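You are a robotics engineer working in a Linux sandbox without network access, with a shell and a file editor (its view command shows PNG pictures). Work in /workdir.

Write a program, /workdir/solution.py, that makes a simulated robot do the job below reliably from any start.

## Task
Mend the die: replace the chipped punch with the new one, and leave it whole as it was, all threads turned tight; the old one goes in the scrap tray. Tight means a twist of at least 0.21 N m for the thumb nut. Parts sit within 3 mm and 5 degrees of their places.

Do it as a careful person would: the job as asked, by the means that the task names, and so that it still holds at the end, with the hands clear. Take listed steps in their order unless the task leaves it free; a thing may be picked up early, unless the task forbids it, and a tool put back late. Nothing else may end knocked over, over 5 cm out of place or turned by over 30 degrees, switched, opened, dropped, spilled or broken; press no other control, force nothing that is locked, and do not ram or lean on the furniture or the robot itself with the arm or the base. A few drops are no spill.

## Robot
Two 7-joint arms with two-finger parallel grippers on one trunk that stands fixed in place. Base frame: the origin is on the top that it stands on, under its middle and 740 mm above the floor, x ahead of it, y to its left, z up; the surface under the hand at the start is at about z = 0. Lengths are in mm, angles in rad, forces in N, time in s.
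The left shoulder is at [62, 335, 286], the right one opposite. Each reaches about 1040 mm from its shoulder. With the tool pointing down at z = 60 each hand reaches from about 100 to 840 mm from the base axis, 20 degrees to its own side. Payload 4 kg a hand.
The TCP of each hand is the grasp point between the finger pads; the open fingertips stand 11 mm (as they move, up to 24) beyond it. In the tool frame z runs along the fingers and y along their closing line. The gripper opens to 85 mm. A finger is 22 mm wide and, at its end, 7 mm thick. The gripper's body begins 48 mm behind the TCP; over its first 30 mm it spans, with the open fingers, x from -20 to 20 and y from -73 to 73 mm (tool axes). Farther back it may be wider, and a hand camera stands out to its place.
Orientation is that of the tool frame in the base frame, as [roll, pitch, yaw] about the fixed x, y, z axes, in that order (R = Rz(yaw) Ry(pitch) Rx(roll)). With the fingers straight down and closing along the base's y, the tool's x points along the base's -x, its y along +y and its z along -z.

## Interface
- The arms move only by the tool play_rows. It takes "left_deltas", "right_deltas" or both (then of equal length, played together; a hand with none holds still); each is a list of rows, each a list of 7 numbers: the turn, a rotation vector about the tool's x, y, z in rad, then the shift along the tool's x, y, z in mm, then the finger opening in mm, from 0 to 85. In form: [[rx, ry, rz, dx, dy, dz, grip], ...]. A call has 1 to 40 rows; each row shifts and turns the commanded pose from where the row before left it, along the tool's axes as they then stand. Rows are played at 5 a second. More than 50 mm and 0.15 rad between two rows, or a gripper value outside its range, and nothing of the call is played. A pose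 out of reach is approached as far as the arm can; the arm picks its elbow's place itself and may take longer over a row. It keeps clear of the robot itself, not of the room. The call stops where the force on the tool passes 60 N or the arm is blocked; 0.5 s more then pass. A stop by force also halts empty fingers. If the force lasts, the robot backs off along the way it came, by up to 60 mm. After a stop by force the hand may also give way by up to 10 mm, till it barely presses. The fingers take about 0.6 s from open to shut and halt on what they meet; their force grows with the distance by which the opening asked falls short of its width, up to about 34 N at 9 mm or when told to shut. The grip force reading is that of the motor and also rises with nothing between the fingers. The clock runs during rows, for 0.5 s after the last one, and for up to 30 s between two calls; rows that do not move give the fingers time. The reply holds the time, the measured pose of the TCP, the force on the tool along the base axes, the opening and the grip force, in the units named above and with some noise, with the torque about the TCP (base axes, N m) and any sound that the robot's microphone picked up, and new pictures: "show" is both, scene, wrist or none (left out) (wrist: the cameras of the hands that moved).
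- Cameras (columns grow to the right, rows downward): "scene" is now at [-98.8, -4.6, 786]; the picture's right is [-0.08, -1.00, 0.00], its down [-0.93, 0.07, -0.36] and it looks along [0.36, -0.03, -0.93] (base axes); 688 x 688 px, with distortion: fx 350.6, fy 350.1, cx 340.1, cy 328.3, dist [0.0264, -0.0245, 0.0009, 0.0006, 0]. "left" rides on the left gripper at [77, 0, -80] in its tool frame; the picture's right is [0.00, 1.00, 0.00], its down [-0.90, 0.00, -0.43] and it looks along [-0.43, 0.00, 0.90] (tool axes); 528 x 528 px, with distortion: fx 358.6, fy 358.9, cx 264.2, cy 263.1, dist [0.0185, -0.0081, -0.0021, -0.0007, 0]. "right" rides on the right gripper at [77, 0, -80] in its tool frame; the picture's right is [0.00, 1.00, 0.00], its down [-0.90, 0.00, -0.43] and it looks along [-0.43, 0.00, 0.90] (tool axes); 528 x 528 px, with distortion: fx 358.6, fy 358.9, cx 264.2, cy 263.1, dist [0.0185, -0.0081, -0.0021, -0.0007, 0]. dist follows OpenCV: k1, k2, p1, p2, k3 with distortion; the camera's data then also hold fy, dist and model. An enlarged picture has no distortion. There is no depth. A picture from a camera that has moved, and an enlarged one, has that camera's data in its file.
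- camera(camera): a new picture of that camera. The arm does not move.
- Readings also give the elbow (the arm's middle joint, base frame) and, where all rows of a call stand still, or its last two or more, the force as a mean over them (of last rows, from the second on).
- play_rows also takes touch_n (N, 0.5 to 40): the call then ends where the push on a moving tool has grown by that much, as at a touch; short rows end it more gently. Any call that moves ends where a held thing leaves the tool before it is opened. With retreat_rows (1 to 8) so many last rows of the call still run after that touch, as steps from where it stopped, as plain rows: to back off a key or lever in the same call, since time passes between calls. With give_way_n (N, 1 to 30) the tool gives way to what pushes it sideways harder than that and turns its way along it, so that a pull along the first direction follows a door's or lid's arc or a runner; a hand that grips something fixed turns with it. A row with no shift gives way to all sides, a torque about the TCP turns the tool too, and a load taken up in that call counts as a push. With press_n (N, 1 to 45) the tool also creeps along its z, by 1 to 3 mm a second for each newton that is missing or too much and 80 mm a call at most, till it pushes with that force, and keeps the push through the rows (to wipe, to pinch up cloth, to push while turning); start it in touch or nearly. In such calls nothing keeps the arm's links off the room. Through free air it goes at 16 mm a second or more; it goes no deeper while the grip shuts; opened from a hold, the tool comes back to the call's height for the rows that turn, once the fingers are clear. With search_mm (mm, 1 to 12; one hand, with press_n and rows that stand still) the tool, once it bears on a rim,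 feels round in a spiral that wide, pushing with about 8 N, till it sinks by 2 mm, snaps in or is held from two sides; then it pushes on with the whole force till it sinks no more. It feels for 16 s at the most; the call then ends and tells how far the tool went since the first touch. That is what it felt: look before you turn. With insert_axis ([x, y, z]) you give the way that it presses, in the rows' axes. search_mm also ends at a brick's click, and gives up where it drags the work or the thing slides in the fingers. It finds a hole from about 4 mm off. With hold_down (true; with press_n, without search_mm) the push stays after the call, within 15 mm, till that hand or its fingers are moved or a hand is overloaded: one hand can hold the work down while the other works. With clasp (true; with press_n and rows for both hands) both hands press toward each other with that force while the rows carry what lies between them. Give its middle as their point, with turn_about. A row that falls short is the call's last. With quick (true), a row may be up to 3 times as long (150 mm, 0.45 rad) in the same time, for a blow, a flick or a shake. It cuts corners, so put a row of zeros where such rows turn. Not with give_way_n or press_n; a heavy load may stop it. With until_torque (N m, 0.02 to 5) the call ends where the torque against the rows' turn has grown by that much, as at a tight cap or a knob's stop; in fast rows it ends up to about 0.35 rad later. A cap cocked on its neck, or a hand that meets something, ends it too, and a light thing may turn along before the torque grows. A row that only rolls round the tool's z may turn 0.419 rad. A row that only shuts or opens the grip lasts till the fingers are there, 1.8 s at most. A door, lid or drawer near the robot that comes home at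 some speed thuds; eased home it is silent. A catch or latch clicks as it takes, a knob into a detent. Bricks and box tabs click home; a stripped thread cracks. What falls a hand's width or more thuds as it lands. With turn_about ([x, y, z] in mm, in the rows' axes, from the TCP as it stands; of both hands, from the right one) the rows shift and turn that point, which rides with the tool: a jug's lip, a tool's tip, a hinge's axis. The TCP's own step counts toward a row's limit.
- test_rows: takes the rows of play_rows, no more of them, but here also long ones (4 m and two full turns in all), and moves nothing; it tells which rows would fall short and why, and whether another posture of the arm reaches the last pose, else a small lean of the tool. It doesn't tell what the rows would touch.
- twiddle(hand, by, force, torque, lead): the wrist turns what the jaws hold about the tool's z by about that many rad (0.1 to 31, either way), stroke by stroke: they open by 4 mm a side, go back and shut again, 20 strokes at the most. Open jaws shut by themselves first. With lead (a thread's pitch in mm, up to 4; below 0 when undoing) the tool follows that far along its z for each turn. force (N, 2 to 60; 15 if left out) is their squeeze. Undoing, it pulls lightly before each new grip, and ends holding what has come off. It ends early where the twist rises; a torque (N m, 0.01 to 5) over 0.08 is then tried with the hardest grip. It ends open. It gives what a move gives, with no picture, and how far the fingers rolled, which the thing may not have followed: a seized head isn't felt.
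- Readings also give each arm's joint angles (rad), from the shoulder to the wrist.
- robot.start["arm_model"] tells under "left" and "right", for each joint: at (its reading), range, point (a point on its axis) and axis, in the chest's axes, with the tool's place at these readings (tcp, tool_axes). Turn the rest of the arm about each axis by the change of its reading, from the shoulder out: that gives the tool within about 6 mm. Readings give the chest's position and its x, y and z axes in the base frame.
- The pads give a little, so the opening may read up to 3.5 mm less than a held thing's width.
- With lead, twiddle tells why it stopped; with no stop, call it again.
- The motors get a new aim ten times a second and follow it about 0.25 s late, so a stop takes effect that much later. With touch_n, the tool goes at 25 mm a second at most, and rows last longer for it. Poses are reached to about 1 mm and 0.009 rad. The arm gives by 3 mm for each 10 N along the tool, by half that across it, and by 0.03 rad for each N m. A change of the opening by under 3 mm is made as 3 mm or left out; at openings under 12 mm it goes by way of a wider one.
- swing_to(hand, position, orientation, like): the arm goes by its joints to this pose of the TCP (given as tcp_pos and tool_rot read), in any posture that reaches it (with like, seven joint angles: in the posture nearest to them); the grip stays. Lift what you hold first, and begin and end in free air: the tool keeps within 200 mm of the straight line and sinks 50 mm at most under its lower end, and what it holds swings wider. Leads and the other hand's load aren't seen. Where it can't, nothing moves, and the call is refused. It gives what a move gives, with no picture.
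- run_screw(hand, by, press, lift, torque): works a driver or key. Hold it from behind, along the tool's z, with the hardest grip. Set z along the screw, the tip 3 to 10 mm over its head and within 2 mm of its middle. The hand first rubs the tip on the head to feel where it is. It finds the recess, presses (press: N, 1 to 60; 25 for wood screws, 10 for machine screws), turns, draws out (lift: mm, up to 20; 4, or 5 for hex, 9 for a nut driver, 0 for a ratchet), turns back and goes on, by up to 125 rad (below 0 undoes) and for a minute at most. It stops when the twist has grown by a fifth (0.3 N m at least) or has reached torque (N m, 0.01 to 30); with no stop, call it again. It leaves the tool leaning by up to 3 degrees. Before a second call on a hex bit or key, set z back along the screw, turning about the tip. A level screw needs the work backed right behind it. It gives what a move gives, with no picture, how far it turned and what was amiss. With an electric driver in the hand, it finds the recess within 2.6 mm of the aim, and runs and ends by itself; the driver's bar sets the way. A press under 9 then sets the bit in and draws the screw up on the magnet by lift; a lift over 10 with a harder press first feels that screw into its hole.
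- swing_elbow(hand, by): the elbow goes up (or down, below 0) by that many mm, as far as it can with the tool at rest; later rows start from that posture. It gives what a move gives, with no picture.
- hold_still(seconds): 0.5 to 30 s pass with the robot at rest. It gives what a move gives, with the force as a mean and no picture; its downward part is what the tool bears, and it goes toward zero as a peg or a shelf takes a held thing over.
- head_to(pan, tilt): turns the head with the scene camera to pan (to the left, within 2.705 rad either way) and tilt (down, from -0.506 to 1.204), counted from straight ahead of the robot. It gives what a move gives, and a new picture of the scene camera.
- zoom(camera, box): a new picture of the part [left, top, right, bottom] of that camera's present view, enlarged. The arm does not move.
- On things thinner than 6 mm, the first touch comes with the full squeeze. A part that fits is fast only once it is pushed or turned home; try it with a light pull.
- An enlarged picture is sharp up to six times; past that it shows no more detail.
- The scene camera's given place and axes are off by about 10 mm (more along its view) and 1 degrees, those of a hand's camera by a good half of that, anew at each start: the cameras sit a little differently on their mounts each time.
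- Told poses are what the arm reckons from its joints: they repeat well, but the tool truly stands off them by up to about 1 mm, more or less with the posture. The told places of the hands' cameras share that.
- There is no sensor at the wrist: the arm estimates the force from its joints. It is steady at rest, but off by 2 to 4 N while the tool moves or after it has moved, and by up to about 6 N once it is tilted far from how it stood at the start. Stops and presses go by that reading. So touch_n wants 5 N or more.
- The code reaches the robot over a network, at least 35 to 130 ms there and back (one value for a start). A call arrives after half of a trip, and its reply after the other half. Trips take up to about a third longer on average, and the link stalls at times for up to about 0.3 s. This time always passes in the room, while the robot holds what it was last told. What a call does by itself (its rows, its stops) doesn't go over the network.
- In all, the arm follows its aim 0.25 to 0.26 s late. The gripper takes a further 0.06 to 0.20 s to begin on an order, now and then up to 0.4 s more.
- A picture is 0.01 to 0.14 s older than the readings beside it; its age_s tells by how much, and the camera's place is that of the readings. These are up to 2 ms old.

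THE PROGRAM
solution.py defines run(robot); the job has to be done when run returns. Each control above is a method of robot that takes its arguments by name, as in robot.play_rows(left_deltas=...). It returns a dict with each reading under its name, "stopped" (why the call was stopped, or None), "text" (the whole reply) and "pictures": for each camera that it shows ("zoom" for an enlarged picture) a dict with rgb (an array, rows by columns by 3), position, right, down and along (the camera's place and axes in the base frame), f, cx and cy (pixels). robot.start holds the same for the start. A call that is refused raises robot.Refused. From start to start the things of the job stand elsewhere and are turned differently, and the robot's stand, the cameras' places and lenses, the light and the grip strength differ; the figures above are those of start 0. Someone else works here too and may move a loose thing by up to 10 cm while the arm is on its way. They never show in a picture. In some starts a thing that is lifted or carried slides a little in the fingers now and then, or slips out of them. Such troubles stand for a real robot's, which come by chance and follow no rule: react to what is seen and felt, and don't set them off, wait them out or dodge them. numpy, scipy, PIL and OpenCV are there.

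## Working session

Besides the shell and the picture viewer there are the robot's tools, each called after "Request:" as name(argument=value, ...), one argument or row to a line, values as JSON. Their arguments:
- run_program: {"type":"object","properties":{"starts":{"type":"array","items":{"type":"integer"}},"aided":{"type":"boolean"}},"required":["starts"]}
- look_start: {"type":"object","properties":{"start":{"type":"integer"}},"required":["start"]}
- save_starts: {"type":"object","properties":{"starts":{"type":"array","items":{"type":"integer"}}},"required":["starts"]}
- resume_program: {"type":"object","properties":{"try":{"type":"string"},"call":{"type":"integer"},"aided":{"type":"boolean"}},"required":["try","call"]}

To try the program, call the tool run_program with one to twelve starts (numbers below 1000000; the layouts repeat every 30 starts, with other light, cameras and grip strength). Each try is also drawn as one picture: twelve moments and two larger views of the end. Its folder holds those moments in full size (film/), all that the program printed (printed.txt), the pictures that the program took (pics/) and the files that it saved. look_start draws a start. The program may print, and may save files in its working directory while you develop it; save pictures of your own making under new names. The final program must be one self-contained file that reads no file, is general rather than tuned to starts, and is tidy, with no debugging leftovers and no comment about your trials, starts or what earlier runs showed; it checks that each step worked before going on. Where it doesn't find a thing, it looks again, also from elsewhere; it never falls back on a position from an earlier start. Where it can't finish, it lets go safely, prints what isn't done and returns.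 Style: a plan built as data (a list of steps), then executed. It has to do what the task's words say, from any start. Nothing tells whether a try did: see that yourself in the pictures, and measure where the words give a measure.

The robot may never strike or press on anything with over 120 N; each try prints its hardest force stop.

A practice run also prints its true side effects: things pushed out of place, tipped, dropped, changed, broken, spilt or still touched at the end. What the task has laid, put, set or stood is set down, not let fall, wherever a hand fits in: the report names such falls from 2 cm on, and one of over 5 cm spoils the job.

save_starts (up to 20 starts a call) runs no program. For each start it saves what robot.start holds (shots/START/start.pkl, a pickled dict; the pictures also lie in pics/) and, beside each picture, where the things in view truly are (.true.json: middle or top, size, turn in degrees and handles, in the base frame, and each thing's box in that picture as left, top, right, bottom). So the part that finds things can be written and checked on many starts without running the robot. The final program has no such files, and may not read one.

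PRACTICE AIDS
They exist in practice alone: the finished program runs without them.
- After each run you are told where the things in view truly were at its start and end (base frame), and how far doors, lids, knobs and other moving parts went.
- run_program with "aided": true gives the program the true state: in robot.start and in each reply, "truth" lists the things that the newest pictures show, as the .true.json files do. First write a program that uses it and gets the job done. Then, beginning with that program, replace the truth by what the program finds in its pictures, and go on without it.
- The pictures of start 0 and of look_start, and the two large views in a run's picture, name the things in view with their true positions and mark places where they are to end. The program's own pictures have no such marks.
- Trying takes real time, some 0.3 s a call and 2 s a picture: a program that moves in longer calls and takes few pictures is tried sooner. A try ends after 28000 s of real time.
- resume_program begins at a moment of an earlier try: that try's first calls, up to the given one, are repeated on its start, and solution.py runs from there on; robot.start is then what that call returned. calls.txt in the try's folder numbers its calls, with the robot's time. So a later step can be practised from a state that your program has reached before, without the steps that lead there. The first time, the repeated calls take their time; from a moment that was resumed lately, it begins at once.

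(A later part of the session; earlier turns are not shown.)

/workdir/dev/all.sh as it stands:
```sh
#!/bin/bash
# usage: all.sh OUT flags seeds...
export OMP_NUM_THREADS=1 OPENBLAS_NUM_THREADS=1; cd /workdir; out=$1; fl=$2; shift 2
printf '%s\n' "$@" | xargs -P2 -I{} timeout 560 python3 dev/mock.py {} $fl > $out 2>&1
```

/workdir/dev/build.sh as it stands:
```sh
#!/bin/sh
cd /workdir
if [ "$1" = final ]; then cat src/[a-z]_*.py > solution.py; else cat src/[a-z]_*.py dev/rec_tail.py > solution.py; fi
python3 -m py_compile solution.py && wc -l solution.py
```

```bash
cd /workdir; cat src/f_job.py
```

```text
# ------------------------------------------------------------------------------------ handling

PINCHES = (21, 28, 37, 54)      # the openings for catching a part that is hemmed in
OFFERS = grid(np.arange(-2.8, 2.8, 1.1), np.arange(-2.2, 2.3, 1.1), [0, -.02, .02])     # shifts in x and y, and turns
OFFERS = ranked(OFFERS, norm((OFFERS + (.9, 0, 0)) * (1, 1.1, 70), axis=-1))    # with which a part is tried on the die
MIRRORING = 'other'     # the colour of a part close to the hand, which it mirrors
TIGHT = .35         # N m: the twist that a nut must be felt to hold, which is 0.21 and a margin for noise
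PATIENCE = 900      # s after which a step is not tried again
LEAD = PITCH / (2 * np.pi)


class Job(Shop):
    """What the hands do."""

    def __init__(self, robot):
        super().__init__(robot)
        self.tries = Counter()      # how often each hand and lean has been tried in the present step

    def find(self, thing):
        """A search leads far and high, so it is made with empty hands."""
        if not thing.known:
            self.recover(put_down=True)
        super().find(thing)

    # Choosing a hold

    def rate_holds(self, arm, part, hand, tools, places):
        """The cost of each pose of the tool with the part in its place: there, over it, and for seeing it."""
        obstacles, places = self.obstacles(arm, part), np.broadcast_to(places, tools.shape)
        screens = [thing for thing in obstacles if thing is not self.bench.die]
        tops = placed(places, (part.body.top + 3) * UP[None])[:, 0]
        costs = np.where(arm.blind(raised(tools, 40), tops, screens), np.inf, arm.rate(tools, hand, obstacles))
        able = np.isfinite(costs)
        if able.any():
            above, behind = (np.where(arm.blind(over, tops[able], screens), np.inf, arm.rate(over, hand, obstacles))
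                             for over in self.hovers(tools[able], places[able][0, 2, 3]))
            costs[able] += np.minimum(above, behind + 40)
        return costs

    def placings(self, arm, part, hand, hold, targets):
        """The targets at which the arm can let go of the part held thus, best first; the least cost; the drop."""
        rolled = targets @ spun(np.pi)      # a part that lies is the same with its other side up
        slopes = [(each @ inv(hold))[:, 2, 2] for each in (targets, rolled)]
        targets = np.where((slopes[1] < slopes[0] - .1)[:, None, None], rolled, targets)[np.minimum(*slopes) < -.4]
        for drop, first in itertools.product((1, 6, 11), range(0, len(targets), 240)):
            some = targets[first:first + 240]
            costs = self.rate_holds(arm, part, hand, raised(some @ inv(hold), drop), some) + np.arange(len(some)) / 8
            if np.isfinite(costs).any():
                return ranked(some, costs), costs.min() + first / 8 + 20 * drop, drop
        return targets[:0], np.inf, 0

    def holds(self, part, targets):
        """The ways (arm, lean, grasps) to take the part so that it can be brought to a target, best first."""
        options, best, hand = [], np.inf, hand_on(part.opening, part.girth)
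        for lean, arm in itertools.product(LEANS, self.arms):
            cost = 300 * abs(lean) + 40 * (arm is not self.arms[0]) + 50 * self.tries[arm.name, lean]
            if cost < best:
                grasps = part.grasps(lean)
                costs = self.rate_holds(arm, part, hand, grasps, part.pose)
                for alike in [costs < np.inf] if part.round else np.diag(costs < np.inf):
                    if alike.any():
                        costs[alike] += self.placings(arm, part, hand, part.held_by(grasps[alike][0]), targets)[1]
                if np.isfinite(costs).any():
                    options.append((cost + costs.min(), arm, lean, ranked(grasps, costs)))
                    best = min(best, options[-1][0])
        return [option[1:] for option in sorted(options, key=lambda option: option[0])]

    def stopover(self, part, targets):
        """Poses on the bench to which one hold brings the part and from which another takes it on, if there are any."""
        start = part.pose
        spots = self.bench.spots(part, spacing=10) if self.holds(part, part.turnings(start)) else []
        postures = sorted(part.postures, key=lambda posture: abs(posture[2, 2] - start[2, 2]))
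        for spot, posture in itertools.product(spots[7 * self.tries.total()::5][:120], postures):
            part.pose = spot @ posture
            onward = self.holds(part, targets[::1 + len(targets) // 240])
            part.pose = start
            if onward and self.holds(part, part.turnings(spot @ posture)):
                return part.turnings(spot @ posture)
        return []

    def catches(self, part, targets):
        """The ways (arm, opening, tool's pose) to pinch a part that no proper hold gets at, best first."""
        options = []
        for arm, opening in itertools.product(self.arms, PINCHES):
            (tools, bites), hand, tried = part.pinches(opening), hand_closing(opening), self.tries[arm.name, opening]
            costs = self.rate_holds(arm, part, hand, tools, part.pose) + opening + 80 * tried
            costs += 20 * np.maximum(8 - bites, 0) + 400 * (1 + tools[:, 2, 2])
            for cost, tool in list(zip(np.sort(costs), ranked(tools, costs)))[3 * tried::3][:3 - tried]:
                if len(self.placings(arm, part, hand, part.held_by(tool), targets)[0]):
                    options.append((cost, arm, opening, tool))
        return [option[1:] for option in sorted(options, key=lambda option: option[0])]

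    # Taking up

    def hover(self, arm, part, grasps, opening=None):
        """Bring the open hand over the part, and measure it from there."""
        self.engage(arm)
        arm.open(opening or part.opening)
        self.get_over(arm, grasps, part.pose[2, 3])
        if part.carrier is self.bench.die:
            self.locate(arm, part.carrier)
        self.locate(arm, part)

    def straddle(self, arm, part, aim):
        """From over the part, lower the open fingers to the pose that aim gives for it as it is last seen."""
        lift = part.handle_height + 14
        arm.approach(backed(aim(), lift))
        self.locate(arm, part, MIRRORING)
        grasp = aim()
        arm.align(backed(grasp, lift))
        if arm.probe(grasp, 8, pace=3):
            if arm.pose[2, 3] > grasp[2, 3] + 3:
                raise Mishap(f'the fingers met something at the {part.name}')
            arm.move(raised(arm.pose, 2))

    def draw(self, arm, part, force):
        """Lift the gripped part clear, and tell whether it came; one that holds fast is left where it is."""
        start, carrier, entry = arm.pose, part.carrier, part.entry if part.carrier or part.askew else 10
        arm.load, part.local, part.carrier = part, part.held_by(start), arm
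        if not (arm.lift(6, force, pace=1) and arm.lift(entry, force + 6, pace=3)):
            if arm.grips():
                arm.move(start)
                part.hand_over(carrier)
                arm.load = None
                return False
        self.check_grip(arm)
        return True

    def take(self, part, targets):
        """Take the part up with a hold that suits one of the targets."""
        for arm, lean, grasps in self.holds(part, targets):
            self.tries[arm.name, lean] += 1
            try:
                self.hover(arm, part, grasps)
            except NoWay:
                continue
            self.straddle(arm, part, lambda: part.grasp_like(arm.pose, lean))
            arm.shut(part)
            if not self.draw(arm, part, 20):
                raise Mishap(f'the {part.name} is stuck')
            return
        raise NoWay(f'neither hand gets at the {part.name}')

    # Putting down

    @staticmethod
    def check_grip(arm):
        if not arm.grips():
            raise Mishap(f'the {arm.load.name} has slipped out of the fingers')

    def check_hold(self, arm):
        """Measure how the part lies in the fingers, where it may have slid."""
        self.check_grip(arm)
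        part, before = arm.load, arm.load.local
        view = self.view(arm.camera, part.centre, part.extent + 10)
        spans, leeway = [6, 0, 8, 0, .2, 0], [2, 1.5, 1.5, .01, .04, .01]
        if fit(view, [part], self.bench.besides(part), spans, leeway, arm.pose[:3, :3], MIRRORING) < .7 * MATCH:
            part.local = before

    def look_below(self, arm, carrier, target):
        """Check the place where the held part is to go; a plate is held aside for that."""
        part, over = arm.load, arm.pose
        if part.body.width:
            point = (carrier.pose @ target if carrier else target)[:3, 3]
            goals, costs = [], []
            for side in (-100, 100, -70, 70):
                offset = 0, side, over[2, 3] - point[2]
                lookouts, cost = self.lookouts(arm, point, offset, heading(over), self.bench.things)
                goals.append(lookouts)
                costs.append(cost - abs(side))
            self.travel(arm, ranked(np.concatenate(goals), np.concatenate(costs)))
        if carrier:
            self.locate(arm, carrier)
        else:
            self.bench.refresh(self.view(arm.camera))
            if self.bench.room(part, target[None])[0] < 6:
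                raise Mishap(f'there is no room for the {part.name} after all')
        if part.body.width:
            self.travel(arm, over[None])

    def lower(self, arm, carrier, target, drop):
        """Lower the held part until it rests at the target, which is given in the carrier's frame."""
        part, fitting = arm.load, carrier is self.bench.die
        entry = part.entry if fitting else 12 + drop
        drop = 9 if fitting and part.body.flanks else drop      # a punch that far in slides home by itself
        offers = OFFERS[(OFFERS[:, 2] == 0) | (not part.round)][:16] if fitting else np.zeros((2, 3))

        def goal(x=0, y=0, twist=0):
            shift = pose(pointing(heading(arm.pose)) @ (x, y, 0))
            return shift @ (carrier.pose @ target if carrier else target) @ spun(twist) @ inv(part.local)

        self.check_hold(arm)
        arm.approach(raised(goal(), entry))
        for offer in offers:
            self.check_hold(arm)
            arm.align(raised(goal(*offer), entry))
            touched = arm.feel(goal()[2, 3] - 14 - arm.pose[2, 3], 6)
            if fitting and part.body.width and arm.pose[2, 3] > goal()[2, 3] + 2 and part.pose[2, 3] < SHOULDER - 3:
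                touched = arm.feel(goal()[2, 3] - 8 - arm.pose[2, 3], 10)       # the plate only rubs on the posts
            self.check_grip(arm)
            if touched and arm.pose[2, 3] < goal()[2, 3] + drop + 2:
                return
            arm.move(raised(arm.pose, goal()[2, 3] + entry - arm.pose[2, 3]), pace=6)
        raise Mishap(f'the {part.name} does not go down')

    def put(self, arm, carrier, targets):
        """Put the held part down at one of the targets, and see that it is there."""
        part = arm.load
        self.check_hold(arm)
        targets, _, drop = self.placings(arm, part, hand_on(arm.opening, arm.girth), part.local, targets)
        if not len(targets):
            raise NoWay(f'the {part.name} cannot be put there as it is held')
        target = targets[self.get_over(arm, raised(targets @ inv(part.local), drop), targets[0, 2, 3])]
        target = inv(carrier.pose) @ target if carrier else target
        self.look_below(arm, carrier, target)
        self.lower(arm, carrier, target, drop)
        arm.open(arm.opening)
        arm.load, part.carrier, part.local, part.doubt = None, carrier, target, 1
        arm.move(backed(arm.pose, 45), pace=10)
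        try:
            self.locate(arm, part)
        except Mishap:
            if carrier is not self.bench.tray:
                raise
            self.locate(arm, carrier)       # it has rolled over between the tray's walls, red on red
            self.bench.enter(part, carrier.pose @ PUNCH_LYING, doubt=1)

    def shift(self, part, spots):
        """Move a part to one of these poses on the bench."""
        self.take(part, spots)
        self.put(part.carrier, None, spots)

    def lay_down(self, part):
        """Bring the backing plate from its edge onto its underside."""
        if not self.holds(part, self.bench.spots(part) @ TIPPING):
            self.make_room(part)
        arm = self.look_at(part.centre, [part], part.pose[:3, 2])
        self.locate(arm, part)
        view = self.view(arm.camera, part.centre, part.extent)
        if shows_pockets(view, part, self.bench.besides(part)) == ((view.eye - part.centre) @ part.pose[:3, 2] > 0):
            part.local = part.local @ PLATE_OVER
        self.shift(part, self.bench.spots(part, wanted=60) @ TIPPING)

    def pluck(self, part, spots):
        """Move a part that is hemmed in to one of these poses with whatever pinch there is; tell whether one is."""
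        self.inspect(part)
        seen = part.centre
        for arm, opening, tool in self.catches(part, spots):
            self.tries[arm.name, opening] += 1
            try:
                self.hover(arm, part, tool[None], opening)
            except NoWay:
                continue
            self.straddle(arm, part, lambda: pose(part.centre - seen) @ tool)
            arm.shut(part, anyhow=True)
            if not self.draw(arm, part, 12):
                raise Mishap(f'the {part.name} is stuck')
            self.put(arm, None, spots)
            return True
        return False

    def make_room(self, part):
        """Move the part to an open place or, if not even a pinch gets at it, the nearest part that can be moved."""
        loose = [thing for thing in self.bench.besides() if isinstance(thing, Part)
                 and (thing.carrier is None or thing is part and part.carrier is self.bench.tray)]
        distances = {thing: thing.distance(part.centre[None])[0] for thing in loose}
        for thing in sorted((thing for thing in loose if distances[thing] < 90), key=distances.get):
            spots = self.bench.spots(thing, spacing=8, wanted=100) @ thing.posture
            if self.holds(thing, spots):
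                self.inspect(thing)
                self.shift(thing, spots)
                return
            if thing is part and self.pluck(part, spots):
                return
        raise NoWay(f'no hold brings the {part.name} there')

    def carry(self, part, carrier):
        """Take the part up, changing the hold by way of the bench if need be, and put it on the carrier."""
        if not self.holds(part, self.targets(part, carrier)):
            spots = self.stopover(part, self.targets(part, carrier))
            if not len(spots):
                self.make_room(part)
                raise Mishap(f'room had to be made for the {part.name}')
            self.shift(part, spots)
        self.take(part, self.targets(part, carrier))
        self.put(part.carrier, carrier, self.targets(part, carrier))

    def bring(self, part, carrier):
        """See to it that the part is on the die, in the tray or, with no carrier, on the bench."""
        bench = self.bench
        for thing in (bench.die, carrier or bench.die, part):
            self.find(thing)
        if part.carrier in self.arms:
            self.put(part.carrier, carrier, self.targets(part, carrier))
        elif part.carrier is not carrier or part.askew:
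            if part.doubt > 2:
                self.inspect(part)
            if part.on_edge:
                self.lay_down(part)
            if carrier and not (part.upright or part.body.flanks):
                self.carry(part, None)
            self.carry(part, carrier)

    def targets(self, part, carrier):
        """The poses in which the part may be put on this carrier."""
        if carrier is None:
            return self.bench.spots(part)
        if carrier is self.bench.die:
            return part.turnings(carrier.pose @ part.seat)
        floors = carrier.pose @ pose(grid([0, -20, 20], [0], [TRAY_FLOOR]))
        return np.concatenate([*map(part.turnings, floors), floors[0] @ spun(HEADINGS) @ PUNCH_LYING])

    # Turning nuts

    def reach_nut(self, nut):
        """Set the fingers of the hand that has most room to turn on either side of the nut."""
        options = []
        for arm in self.arms:
            grasps = nut.grasps(0.)
            costs = arm.rate(grasps, hand_rising(nut), self.obstacles(arm, nut))
            free = np.isfinite(costs)
            room = sum(np.cumprod([np.roll(free, way * step) for step in range(12)], axis=0).sum(0) for way in (1, -1))
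            if free.any():
                merit = room.max() - 3 * (arm is not self.arms[0]) - 6 * self.tries[arm.name, 0]
                options.append((merit, arm, ranked(grasps, costs - 20 * room)))
        for _, arm, grasps in sorted(options, key=lambda option: -option[0]):
            self.tries[arm.name, 0] += 1
            try:
                self.hover(arm, nut, grasps)
            except NoWay:
                continue
            self.straddle(arm, nut, lambda: nut.grasp_like(arm.pose))
            return arm
        raise NoWay(f'neither hand gets at the {nut.name}')

    def strokes(self, nut, way):
        """Set the open hand at the nut for stroke after stroke.  Yields the arm, the nut's height and the stroke."""
        arm = self.reach_nut(nut)
        back, forth = (arm.free_roll(each, hand_rising(nut), self.around(arm, nut)) for each in (-way, way))
        back, stroke = min(back, 6), min(back + forth, 6)
        if stroke < 2.4 * TRIAL:
            raise Mishap(f'there is no room to turn the {nut.name}')
        start = heading(arm.pose) + way * back
        for _ in range(int(2 * THREAD / LEAD / stroke)):
            if arm.roll(-way * back):
                raise Mishap(f'the {arm.name} hand met something')
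            self.locate(arm, nut, MIRRORING)
            arm.align(nut.grasp_like(arm.pose))
            yield arm, nut.local[2, 3] - NUT_HOME, stroke
            back = wrapped(way * (start - heading(arm.pose)) - 3) + 3

    def unscrew(self, nut):
        """Turn the nut up its stud until a light pull takes it off."""
        for arm, height, stroke in self.strokes(nut, -1):
            rise = min(stroke * LEAD, max(THREAD - height, 0))
            arm.shut(nut)
            arm.roll(-stroke, rise)
            nut.pose = raised(nut.pose, rise)
            if height + rise > THREAD - 2.5 and self.draw(arm, nut, 8):
                return
            arm.open(nut.opening)
        raise Mishap(f'the {nut.name} does not come off')

    def screw_down(self, nut):
        """Turn the nut down its stud until it sits on the plate and has held a twist in two strokes."""
        held = []
        for arm, height, stroke in self.strokes(nut, 1):
            nearly_home = height - stroke * LEAD < 3
            angle = min(stroke - 2 * TRIAL * nearly_home, 2 * TRIAL if held else np.inf)
            sink = min(angle * LEAD, max(height, 0))
            arm.shut(nut)
            arm.roll(angle, -sink, pace=.1 if nearly_home else .2, until_torque=1.8 * TIGHT)
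            nut.pose = raised(nut.pose, -sink)
            peak = max(arm.reading('ft_torque')[2], *arm.torques()) if nearly_home else 0
            arm.open(nut.opening)
            twist = peak - np.mean(arm.torques()) if nearly_home else 0
            if twist > TIGHT:
                held.append(twist)
            if len(held) >= 2 and height < 3.5:
                arm.move(raised(arm.pose, 45), pace=10)
                self.locate(arm, nut)
                print(f'the {nut.name} holds a twist of {held[-1]:.2f} N m')
                return
        raise Mishap(f'the {nut.name} does not come tight')

    # Steps

    def take_off(self, part):
        self.find(self.bench.die)
        self.find(part)
        if part in self.bench.nuts and part.carrier is self.bench.die:
            self.unscrew(part)
        self.bring(part, None)

    def scrap(self, part):
        self.bring(part, self.bench.tray)

    def put_on(self, part):
        self.bring(part, self.bench.die)
        if part in self.bench.nuts:
            self.screw_down(part)

    def set_aside(self, arm):
        """Put what the hand holds on the bench, upright if that can be done."""
        part = arm.load
        for posture in part.postures:
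            try:
                return self.put(arm, None, self.bench.spots(part) @ posture)
            except NoWay:
                continue
        raise NoWay(f'there is no place for the {part.name}')

    def recover(self, put_down):
        """After a mishap, free the hands and raise them; what is still held may be put on the bench."""
        for arm in self.arms:
            if arm.load and not arm.grips():
                arm.load.lose()
                arm.load = None
            if not arm.load and arm.grip != arm.opening:
                arm.open(arm.opening)
            if arm.pose[2, 3] < SAFE + 25:
                with contextlib.suppress(NoWay):
                    arm.feel(SAFE + 30 - arm.pose[2, 3], 20, pace=5)
            if arm.load and put_down:
                self.set_aside(arm)

    def start_afresh(self, things):
        """Empty the hands, look at the bench anew and doubt what is known of these things."""
        self.recover(put_down=True)
        for thing in things:
            if thing.carrier is None:
                thing.lose()
        if self.head:
            self.survey()

    def perform(self, action, things):
        """Do one step, trying again after each mishap.  Tells whether it is done."""
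        self.tries.clear()
        last, mishaps, start = None, Counter(), self.link.readings['t']
        for attempt in range(20):
            try:
                if attempt % 4 == 3:
                    self.start_afresh(things)
                elif attempt:
                    self.recover(put_down=isinstance(last, NoWay) and attempt % 2 == 0)
                action(self, *things)
                return True
            except Mishap as mishap:
                print(f'  {mishap}')
                last = mishap
            mishaps[str(last)] += 1
            if mishaps[str(last)] > 7 or self.link.readings['t'] > start + PATIENCE:
                break
        return False

    def give_up(self):
        """Put down what is held and take the hands away, as far as that can be done."""
        for put_down in (True, True, False):
            try:
                self.recover(put_down)
                self.rest_both()
                return
            except Mishap as mishap:
                print(f'  {mishap}')


# ---------------------------------------------------------------------------------------- plan

PLAN = [
    ('look round', Job.look_round),
    ('take stock of the bench', Job.take_stock),
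    ('find the scrap tray', Job.find, 'scrap tray'),
    ('find the new punch', Job.find, 'new punch'),
    ('unscrew the first nut', Job.take_off, 'first nut'),
    ('unscrew the second nut', Job.take_off, 'second nut'),
    ('lift off the shank plate', Job.take_off, 'shank plate'),
    ('lift off the backing plate', Job.take_off, 'backing plate'),
    ('put the chipped punch in the scrap tray', Job.scrap, 'chipped punch'),
    ('put in the new punch', Job.put_on, 'new punch'),
    ('put back the backing plate', Job.put_on, 'backing plate'),
    ('put back the shank plate', Job.put_on, 'shank plate'),
    ('screw the first nut on tight', Job.put_on, 'first nut'),
    ('screw the second nut on tight', Job.put_on, 'second nut'),
    ('take the hands away', Job.rest_both),
]


def run(robot):
    job = Job(robot)
    for number, (text, action, *names) in enumerate(PLAN):
        print(text)
        if not job.perform(action, [job.bench[name] for name in names]):
            job.give_up()
            print('Not done: ' + '; '.join(step[0] for step in PLAN[number:]) + '.')
            return
    print('The die is mended.')
```

```bash
cd /workdir; dev/build.sh; time dev/all.sh /tmp/m.txt -t4 3 8; tail -n 40 /tmp/m.txt | cut -c1-200
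```

```text
2193 solution.py
8 ok [] t 1257 real 111 {'zoom': 139, 'play': 427, 'swing': 100, 'test': 64} [] []
3 ok [] t 1202 real 118 {'zoom': 144, 'swing': 85, 'test': 70, 'play': 420} [(218, 'lands first nut z1.0 at [ 340. -160.]'), (955, 'lands second nut z1.0 at [ 292. -192.]')] [('the left arm was stoppe
real	1m57.992s
user	3m41.341s
sys	0m0.723s
```

```bash
cd /workdir; cat src/e_shop.py; grep -n "def shows_pockets" -A22 src/b_vision.py; grep -n "PLATE_OVER\|POCKETS\|ON_EDGE\|TIPPING" src/*.py | cut -c1-170
```

```text
# ------------------------------------------------------------------------------------- looking

SAFE = 145          # at this height a fingertip or a part's foot clears all but the leaflet


class Shop:
    """The robot at its bench: how it gets about, looks, and finds things."""

    def __init__(self, robot):
        self.link = Link(robot)
        self.arms = [Arm(self.link, name) for name in ('right', 'left')]    # the one at work comes first
        self.head = None
        self.bench = Bench([arm.chain.points[0] * (1, 1, 0) for arm in self.arms])

    # Getting about

    def other(self, arm):
        return self.arms[self.arms[0] is arm]

    def obstacles(self, arm, *ignored):
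        """What is in the arm's way even when the other one rests."""
        loads = [each.load for each in self.arms]
        return self.bench.besides(*ignored, *loads) + self.bench.walls + [self.other(arm).upper_arm]

    def around(self, arm, *ignored):
        """What is in the arm's way just now."""
        return self.obstacles(arm, *ignored) + self.other(arm).shape()

    def travel(self, arm, goals):
        arm.travel(goals, self.around(arm), goals)

    def hovers(self, ends, level):
        """The poses over these from which a hand comes down: safely high or, for want of room, a little behind."""
        above, behind = raised(ends, SAFE - level), raised(ends, min(SAFE - level, 60)) @ pose(-30 * UP)
        between = balls_at(np.array([.7 * ends + .3 * above, .35 * ends + .65 * above]), hand_balls(30))
        roofed = (self.bench.mast.distance(between[..., :3]) < between[..., 3]).any((0, 2))
        return np.where(roofed[:, None, None], behind, above), behind

    def get_over(self, arm, ends, level):
        """Bring the hand over one of these poses, at which a part's foot is at this level; tell which."""
        above, behind = self.hovers(ends, level)
        try:
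            return arm.travel(above, self.around(arm), ends)
        except NoWay:
            return arm.travel(behind, self.around(arm), ends)

    def rest(self, arm):
        """Take the arm up, and as far out to its own side as there is room."""
        if not arm.resting:
            outward, radii = grid(np.radians(np.arange(-70, 91, 10)), [260, 330]).T
            goals = arm.chain.aloft(outward * np.sign(arm.chain.shoulder[1]), radii[:, None])
            costs = arm.rate(goals, arm.carried(), self.around(arm)) - 30 * outward - radii / 20
            self.travel(arm, ranked(goals, costs))
            arm.resting = True

    def rest_both(self):
        for arm in self.arms:
            self.rest(arm)

    def engage(self, arm):
        """Make this arm the one at work."""
        self.arms.sort(key=lambda each: each is not arm)
        self.rest(self.arms[1])
        if not arm.camera.calibrated:
            self.calibrate(arm)

    # Looking

    def view(self, camera, point=None, radius=None):
        """What the camera sees: everything, or a ball round a point."""
        box = [0, 0, camera.size, camera.size] if point is None else camera.box(point, radius)
        picture = self.link.call('zoom', camera=camera.name, box=box)['pictures']['zoom']
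        return View(picture, camera, np.vstack([arm.balls() for arm in self.arms]))

    def lookouts(self, arm, point, offset=(-10, 0, 165), wanted=None, ignored=()):
        """Poses of the tool that have the point in sight and at this offset, with their costs."""
        headings, leans = grid(HEADINGS, np.radians([0, 20, -20, 40, -40])).T
        goals = pose(point, pointing(headings, leans)) @ pose(np.negative(offset))
        costs = arm.rate(goals, arm.carried(), self.obstacles(arm)) + 80 * np.abs(leans)
        if wanted is not None:
            costs += 60 * np.abs(wrapped(headings - wanted))
        return goals, np.where(arm.blind(goals, point, self.obstacles(arm, *ignored)), np.inf, costs)

    def look_at(self, point, ignored=(), axis=UP):
        """Bring the camera of one hand over the point, more or less along this axis, and tell which arm it is."""
        options = []
        for arm in self.arms:
            goals, costs = self.lookouts(arm, point, ignored=ignored)
            sights = unit((goals @ arm.camera.mount)[:, :3, 3] - point)
            options.append((arm, goals, np.where(np.abs(sights @ axis) > .48, costs, np.inf)))
        options.sort(key=lambda option: option[2].min() + 100 * (option[0] is not self.arms[0]))
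        for arm, goals, costs in options:
            if np.isfinite(costs).any():
                self.engage(arm)
                try:
                    self.travel(arm, ranked(goals, costs))
                    return arm
                except NoWay:
                    continue
        raise NoWay('neither hand can look there')

    def calibrate(self, arm):
        """Find how the hand's camera truly sits, from four views of the die."""
        bench, die, views = self.bench, self.bench.die, []
        outward = bearing(die.centre - arm.chain.shoulder) - np.pi / 2
        arm.open(85)
        for swing, *offset in ((-2.3, -10, 40, 170), (-.8, -10, -50, 110), (.8, -10, 50, 170), (2.3, -10, -40, 110)):
            self.travel(arm, ranked(*self.lookouts(arm, die.centre + 80 * UP, offset, outward + swing, bench.things)))
            views.append(self.view(arm.camera))
        if not any(bench.reconcile(views) for _ in range(2)):
            raise Mishap(f'the views from the {arm.name} hand do not agree')
        arm.camera.adopt(views[0], doubt=1)
        for view in views:
            bench.refresh(view)
        die.doubt = 1

    def overlook(self, view):
        """Take from a view of the head's camera the bench and the large things on it."""
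        bench = self.bench
        bench.trace(view)
        bench.spot_leaflet(view)
        for thing in (bench.die, bench.tray, bench.rack):
            if not thing.known or thing.doubt >= view.doubt:
                bench.spot(thing, view)
        bench.note_free(view)

    def survey(self):
        """Take the arms out of the picture and look over the whole bench."""
        self.rest_both()
        self.overlook(self.view(self.head))

    def look_round(self):
        """Get a first idea of the bench."""
        self.head = Camera('scene', self.link.call('head_to', pan=0, tilt=1.2)['pictures']['scene'], doubt=25)
        self.overlook(self.view(self.head))
        self.survey()

    def take_stock(self):
        """Measure the die from nearby, and set the head's picture of the bench right by it."""
        die = self.bench.die
        self.find(die)
        self.engage(min(self.arms, key=lambda arm: abs(norm((die.centre - arm.chain.shoulder)[:2]) - 440)))
        self.rest_both()
        view, measured = self.view(self.head, die.centre, die.extent + 30), die.pose
        if self.bench.confirm(die, view):
            view.pose = pose((measured - die.pose)[:3, 3]) @ view.pose
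            self.head.adopt(view, doubt=10)
            die.pose, die.doubt = measured, 1
        self.overlook(self.view(self.head))

    def locate(self, arm, thing, colour=None):
        """Measure a thing with the hand's camera.  One that has been moved calls for a new plan."""
        before, doubt = thing.pose, thing.doubt
        view = self.view(arm.camera, thing.centre, thing.extent + 12 + doubt)
        if not self.bench.confirm(thing, view, colour):
            if not self.bench.spot(thing, self.view(arm.camera)):
                thing.lose()
                raise Mishap(f'the {thing.name} is not where it was')
        elif not colour:
            self.bench.review(thing, view)
        if norm((thing.pose - before)[:3, 3]) > 12 + doubt or norm((thing.pose - before)[:3, 2]) > .5:
            raise Mishap(f'the {thing.name} has moved')

    def inspect(self, thing):
        """Go and measure a thing, and what stands near it."""
        arm = self.look_at(thing.centre + 15 * UP, self.bench.group(thing))
        self.locate(arm, thing)
        self.bench.refresh(self.view(arm.camera))

    def searches(self, thing):
        """Sets of views in which to look for a thing: from the head, then from the hands all over the bench."""
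        top, last = self.bench.top, thing.centre if thing.doubt else self.bench.die.centre
        if thing.doubt:
            yield from self.sweep([last])
        self.rest_both()
        yield [self.view(self.head, point, 260) for point in tiling(top, 300)]
        points = tiling(top, 200)
        distances = norm((points - last)[:, :2], axis=-1)
        yield from self.sweep(ranked(points, np.where(distances < 500, distances, np.inf)))

    def sweep(self, points):
        for point in points:
            try:
                arm = self.look_at(point * (1, 1, 0) + 40 * UP, self.bench.things)
            except NoWay:
                continue
            view = self.view(arm.camera)
            self.bench.refresh(view)
            yield [view]

    def verify(self, thing):
        """Whether a close look shows the thing where it is thought to be, or leads to it; if not, forget it."""
        for _ in range(3):
            try:
                self.inspect(thing)
                return True
            except Mishap:
                if not thing.known:
                    break
        thing.lose()
        return False

    def find(self, thing):
        """Make sure that it is known where the thing is."""
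        tried = []
        for views in self.searches(thing) if not thing.known else ():
            found = [(*each, view.doubt) for view in views for each in self.bench.candidates(thing, view)]
            for _, where, doubt in sorted(found, key=lambda each: -each[0]):
                if all(np.abs((where - other)[:3, 2:] * (30, 1)).max() > doubt + 5 for other in tried):
                    tried.append(where)
                    self.bench.enter(thing, where, doubt)
                    if self.verify(thing):
                        return
        if not thing.known:
            raise Mishap(f'the {thing.name} is nowhere to be seen')


def tiling(top, spacing):
    """Points that are spread evenly over the bench, about this far apart."""
    sides = np.array([top.body.length, top.body.width])
    shares = [(np.arange(count) + .5) / count - .5 for count in np.ceil(sides / spacing)]
    return placed(top.pose, grid(*shares, [0]) * (*sides, 0))
283:def shows_pockets(view, plate, others):
284-    """Whether the face that the backing plate turns to the view has the pockets in it."""
285-    radial, face = circle(8), plate.body.top * ((view.eye - plate.centre) @ plate.pose[:3, 2] > 0)
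286-    points = placed(plate.pose, np.concatenate([8 * radial + (x, 0, face) for x in POCKETS]))
287-    marks = Marks(points, np.tile(radial, (len(POCKETS), 1)) @ plate.pose[:3, :3].T, np.zeros(len(points), int))
288-    marks = marks.seen_in(view, others)
289-    if len(marks) < 20:
290-        raise Mishap(f'the face of the {plate.name} is hidden')
291-    return marks.offsets(view, 2)[1].mean() > .2
292-
293-
294-def fit_either_way(view, nut, others, spans, leeway, axes, colour):
295-    """Fit a loose nut as it is and turned over, and keep the likelier."""
296-    fits = []
297-    for odds, change in ((1 if nut.lying else 3, UPRIGHT), (1, NUT_OVER)):
298-        nut.local = nut.local @ change
299-        score = fit(view, [nut], others, spans, leeway, axes, colour)
300-        fits.append((odds * score * collar_odds(view, nut, others), score, nut.local))
301-    _, score, nut.local = max(fits, key=lambda each: each[0])
302-    return score
303-
304-
305-def exposure(view, thing, others):
src/a_base.py:240:POCKETS = (-22, 0, 22)                      # the backing plate's underside has these for the punch's and pins' heads
src/a_base.py:260:PLATE_OVER = pose((0, 0, 18), turn(np.pi * NORTH))
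src/a_base.py:261:ON_EDGE = pose((0, 7, 22), turn(np.pi / 2 * EAST))
src/a_base.py:262:TIPPING = pose((0, 0, 18), turn(.95 * EAST))        # a plate that is let go like this lies down on its face
src/b_vision.py:286:    points = placed(plate.pose, np.concatenate([8 * radial + (x, 0, face) for x in POCKETS]))
src/b_vision.py:287:    marks = Marks(points, np.tile(radial, (len(POCKETS), 1)) @ plate.pose[:3, :3].T, np.zeros(len(points), int))
src/c_bench.py:20:        self.plates = [Part('shank plate', SHANK_PLATE, (0, 0, 88), 33, (UPRIGHT, ON_EDGE), SHANK_PLATE[1]),
src/c_bench.py:21:                       Part('backing plate', BACKING_PLATE, (0, 0, 70), 51, (UPRIGHT, ON_EDGE))]
src/f_job.py:237:        if not self.holds(part, self.bench.spots(part) @ TIPPING):
src/f_job.py:243:            part.local = part.local @ PLATE_OVER
src/f_job.py:244:        self.shift(part, self.bench.spots(part, wanted=60) @ TIPPING)
```

```bash
cd /workdir; time dev/all.sh /tmp/m.txt -t7 5 12; tail -n 40 /tmp/m.txt | cut -c1-900; grep -n "edge" dev/mock.py | head
```

```text
12 BAD ['backing plate'] t 1756 real 216 {'zoom': 235, 'swing': 165, 'test': 116, 'play': 587} [(35, 'moved new punch [ 44.63 -55.66]'), (504, 'lands backing plate z0.0 at [ 221. -143.]'), (647, 'backing plate released at -0.58'), (648, 'HIT left backing plate -3'), (686, 'lands backing plate z0.0 at [119. -79.]'), (731, 'backing plate released at 0.58'), (732, 'HIT left backing plate -3'), (785, 'lands backing plate z0.0 at [ 272. -254.]'), (803, 'pinch backing plate 22'), (830, 'touch bench'), (888, 'backing plate released at -0.58'), (889, 'HIT left backing plate -3')] [('the left arm was stopped: the held thing left', 3), ('the backing plate has moved', 5), ('the right arm was stopped: the held thing left', 3)]
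5 ok [] t 1386 real 384 {'zoom': 168, 'swing': 99, 'test': 69, 'play': 500} [(33, 'moved die [29.86 15.75]'), (407, 'lands second nut z1.0 at [330. 181.]'), (917, 'lands second nut z-1.0 at [303. 209.]'), (1009, 'touch bench')] [('the right arm was stopped: the held thing left', 2), ('room had to be made for the second nut', 1)]
real	6m24.200s
user	9m37.771s
sys	0m1.792s
```

```bash
cd /workdir; dev/build.sh final; cp solution.py old/solution_v11.py; tail -n 5 solution.py
```

```text
2157 solution.py
        if not job.perform(action, [job.bench[name] for name in names]):
            job.give_up()
            print('Not done: ' + '; '.join(step[0] for step in PLAN[number:]) + '.')
            return
    print('The die is mended.')
```

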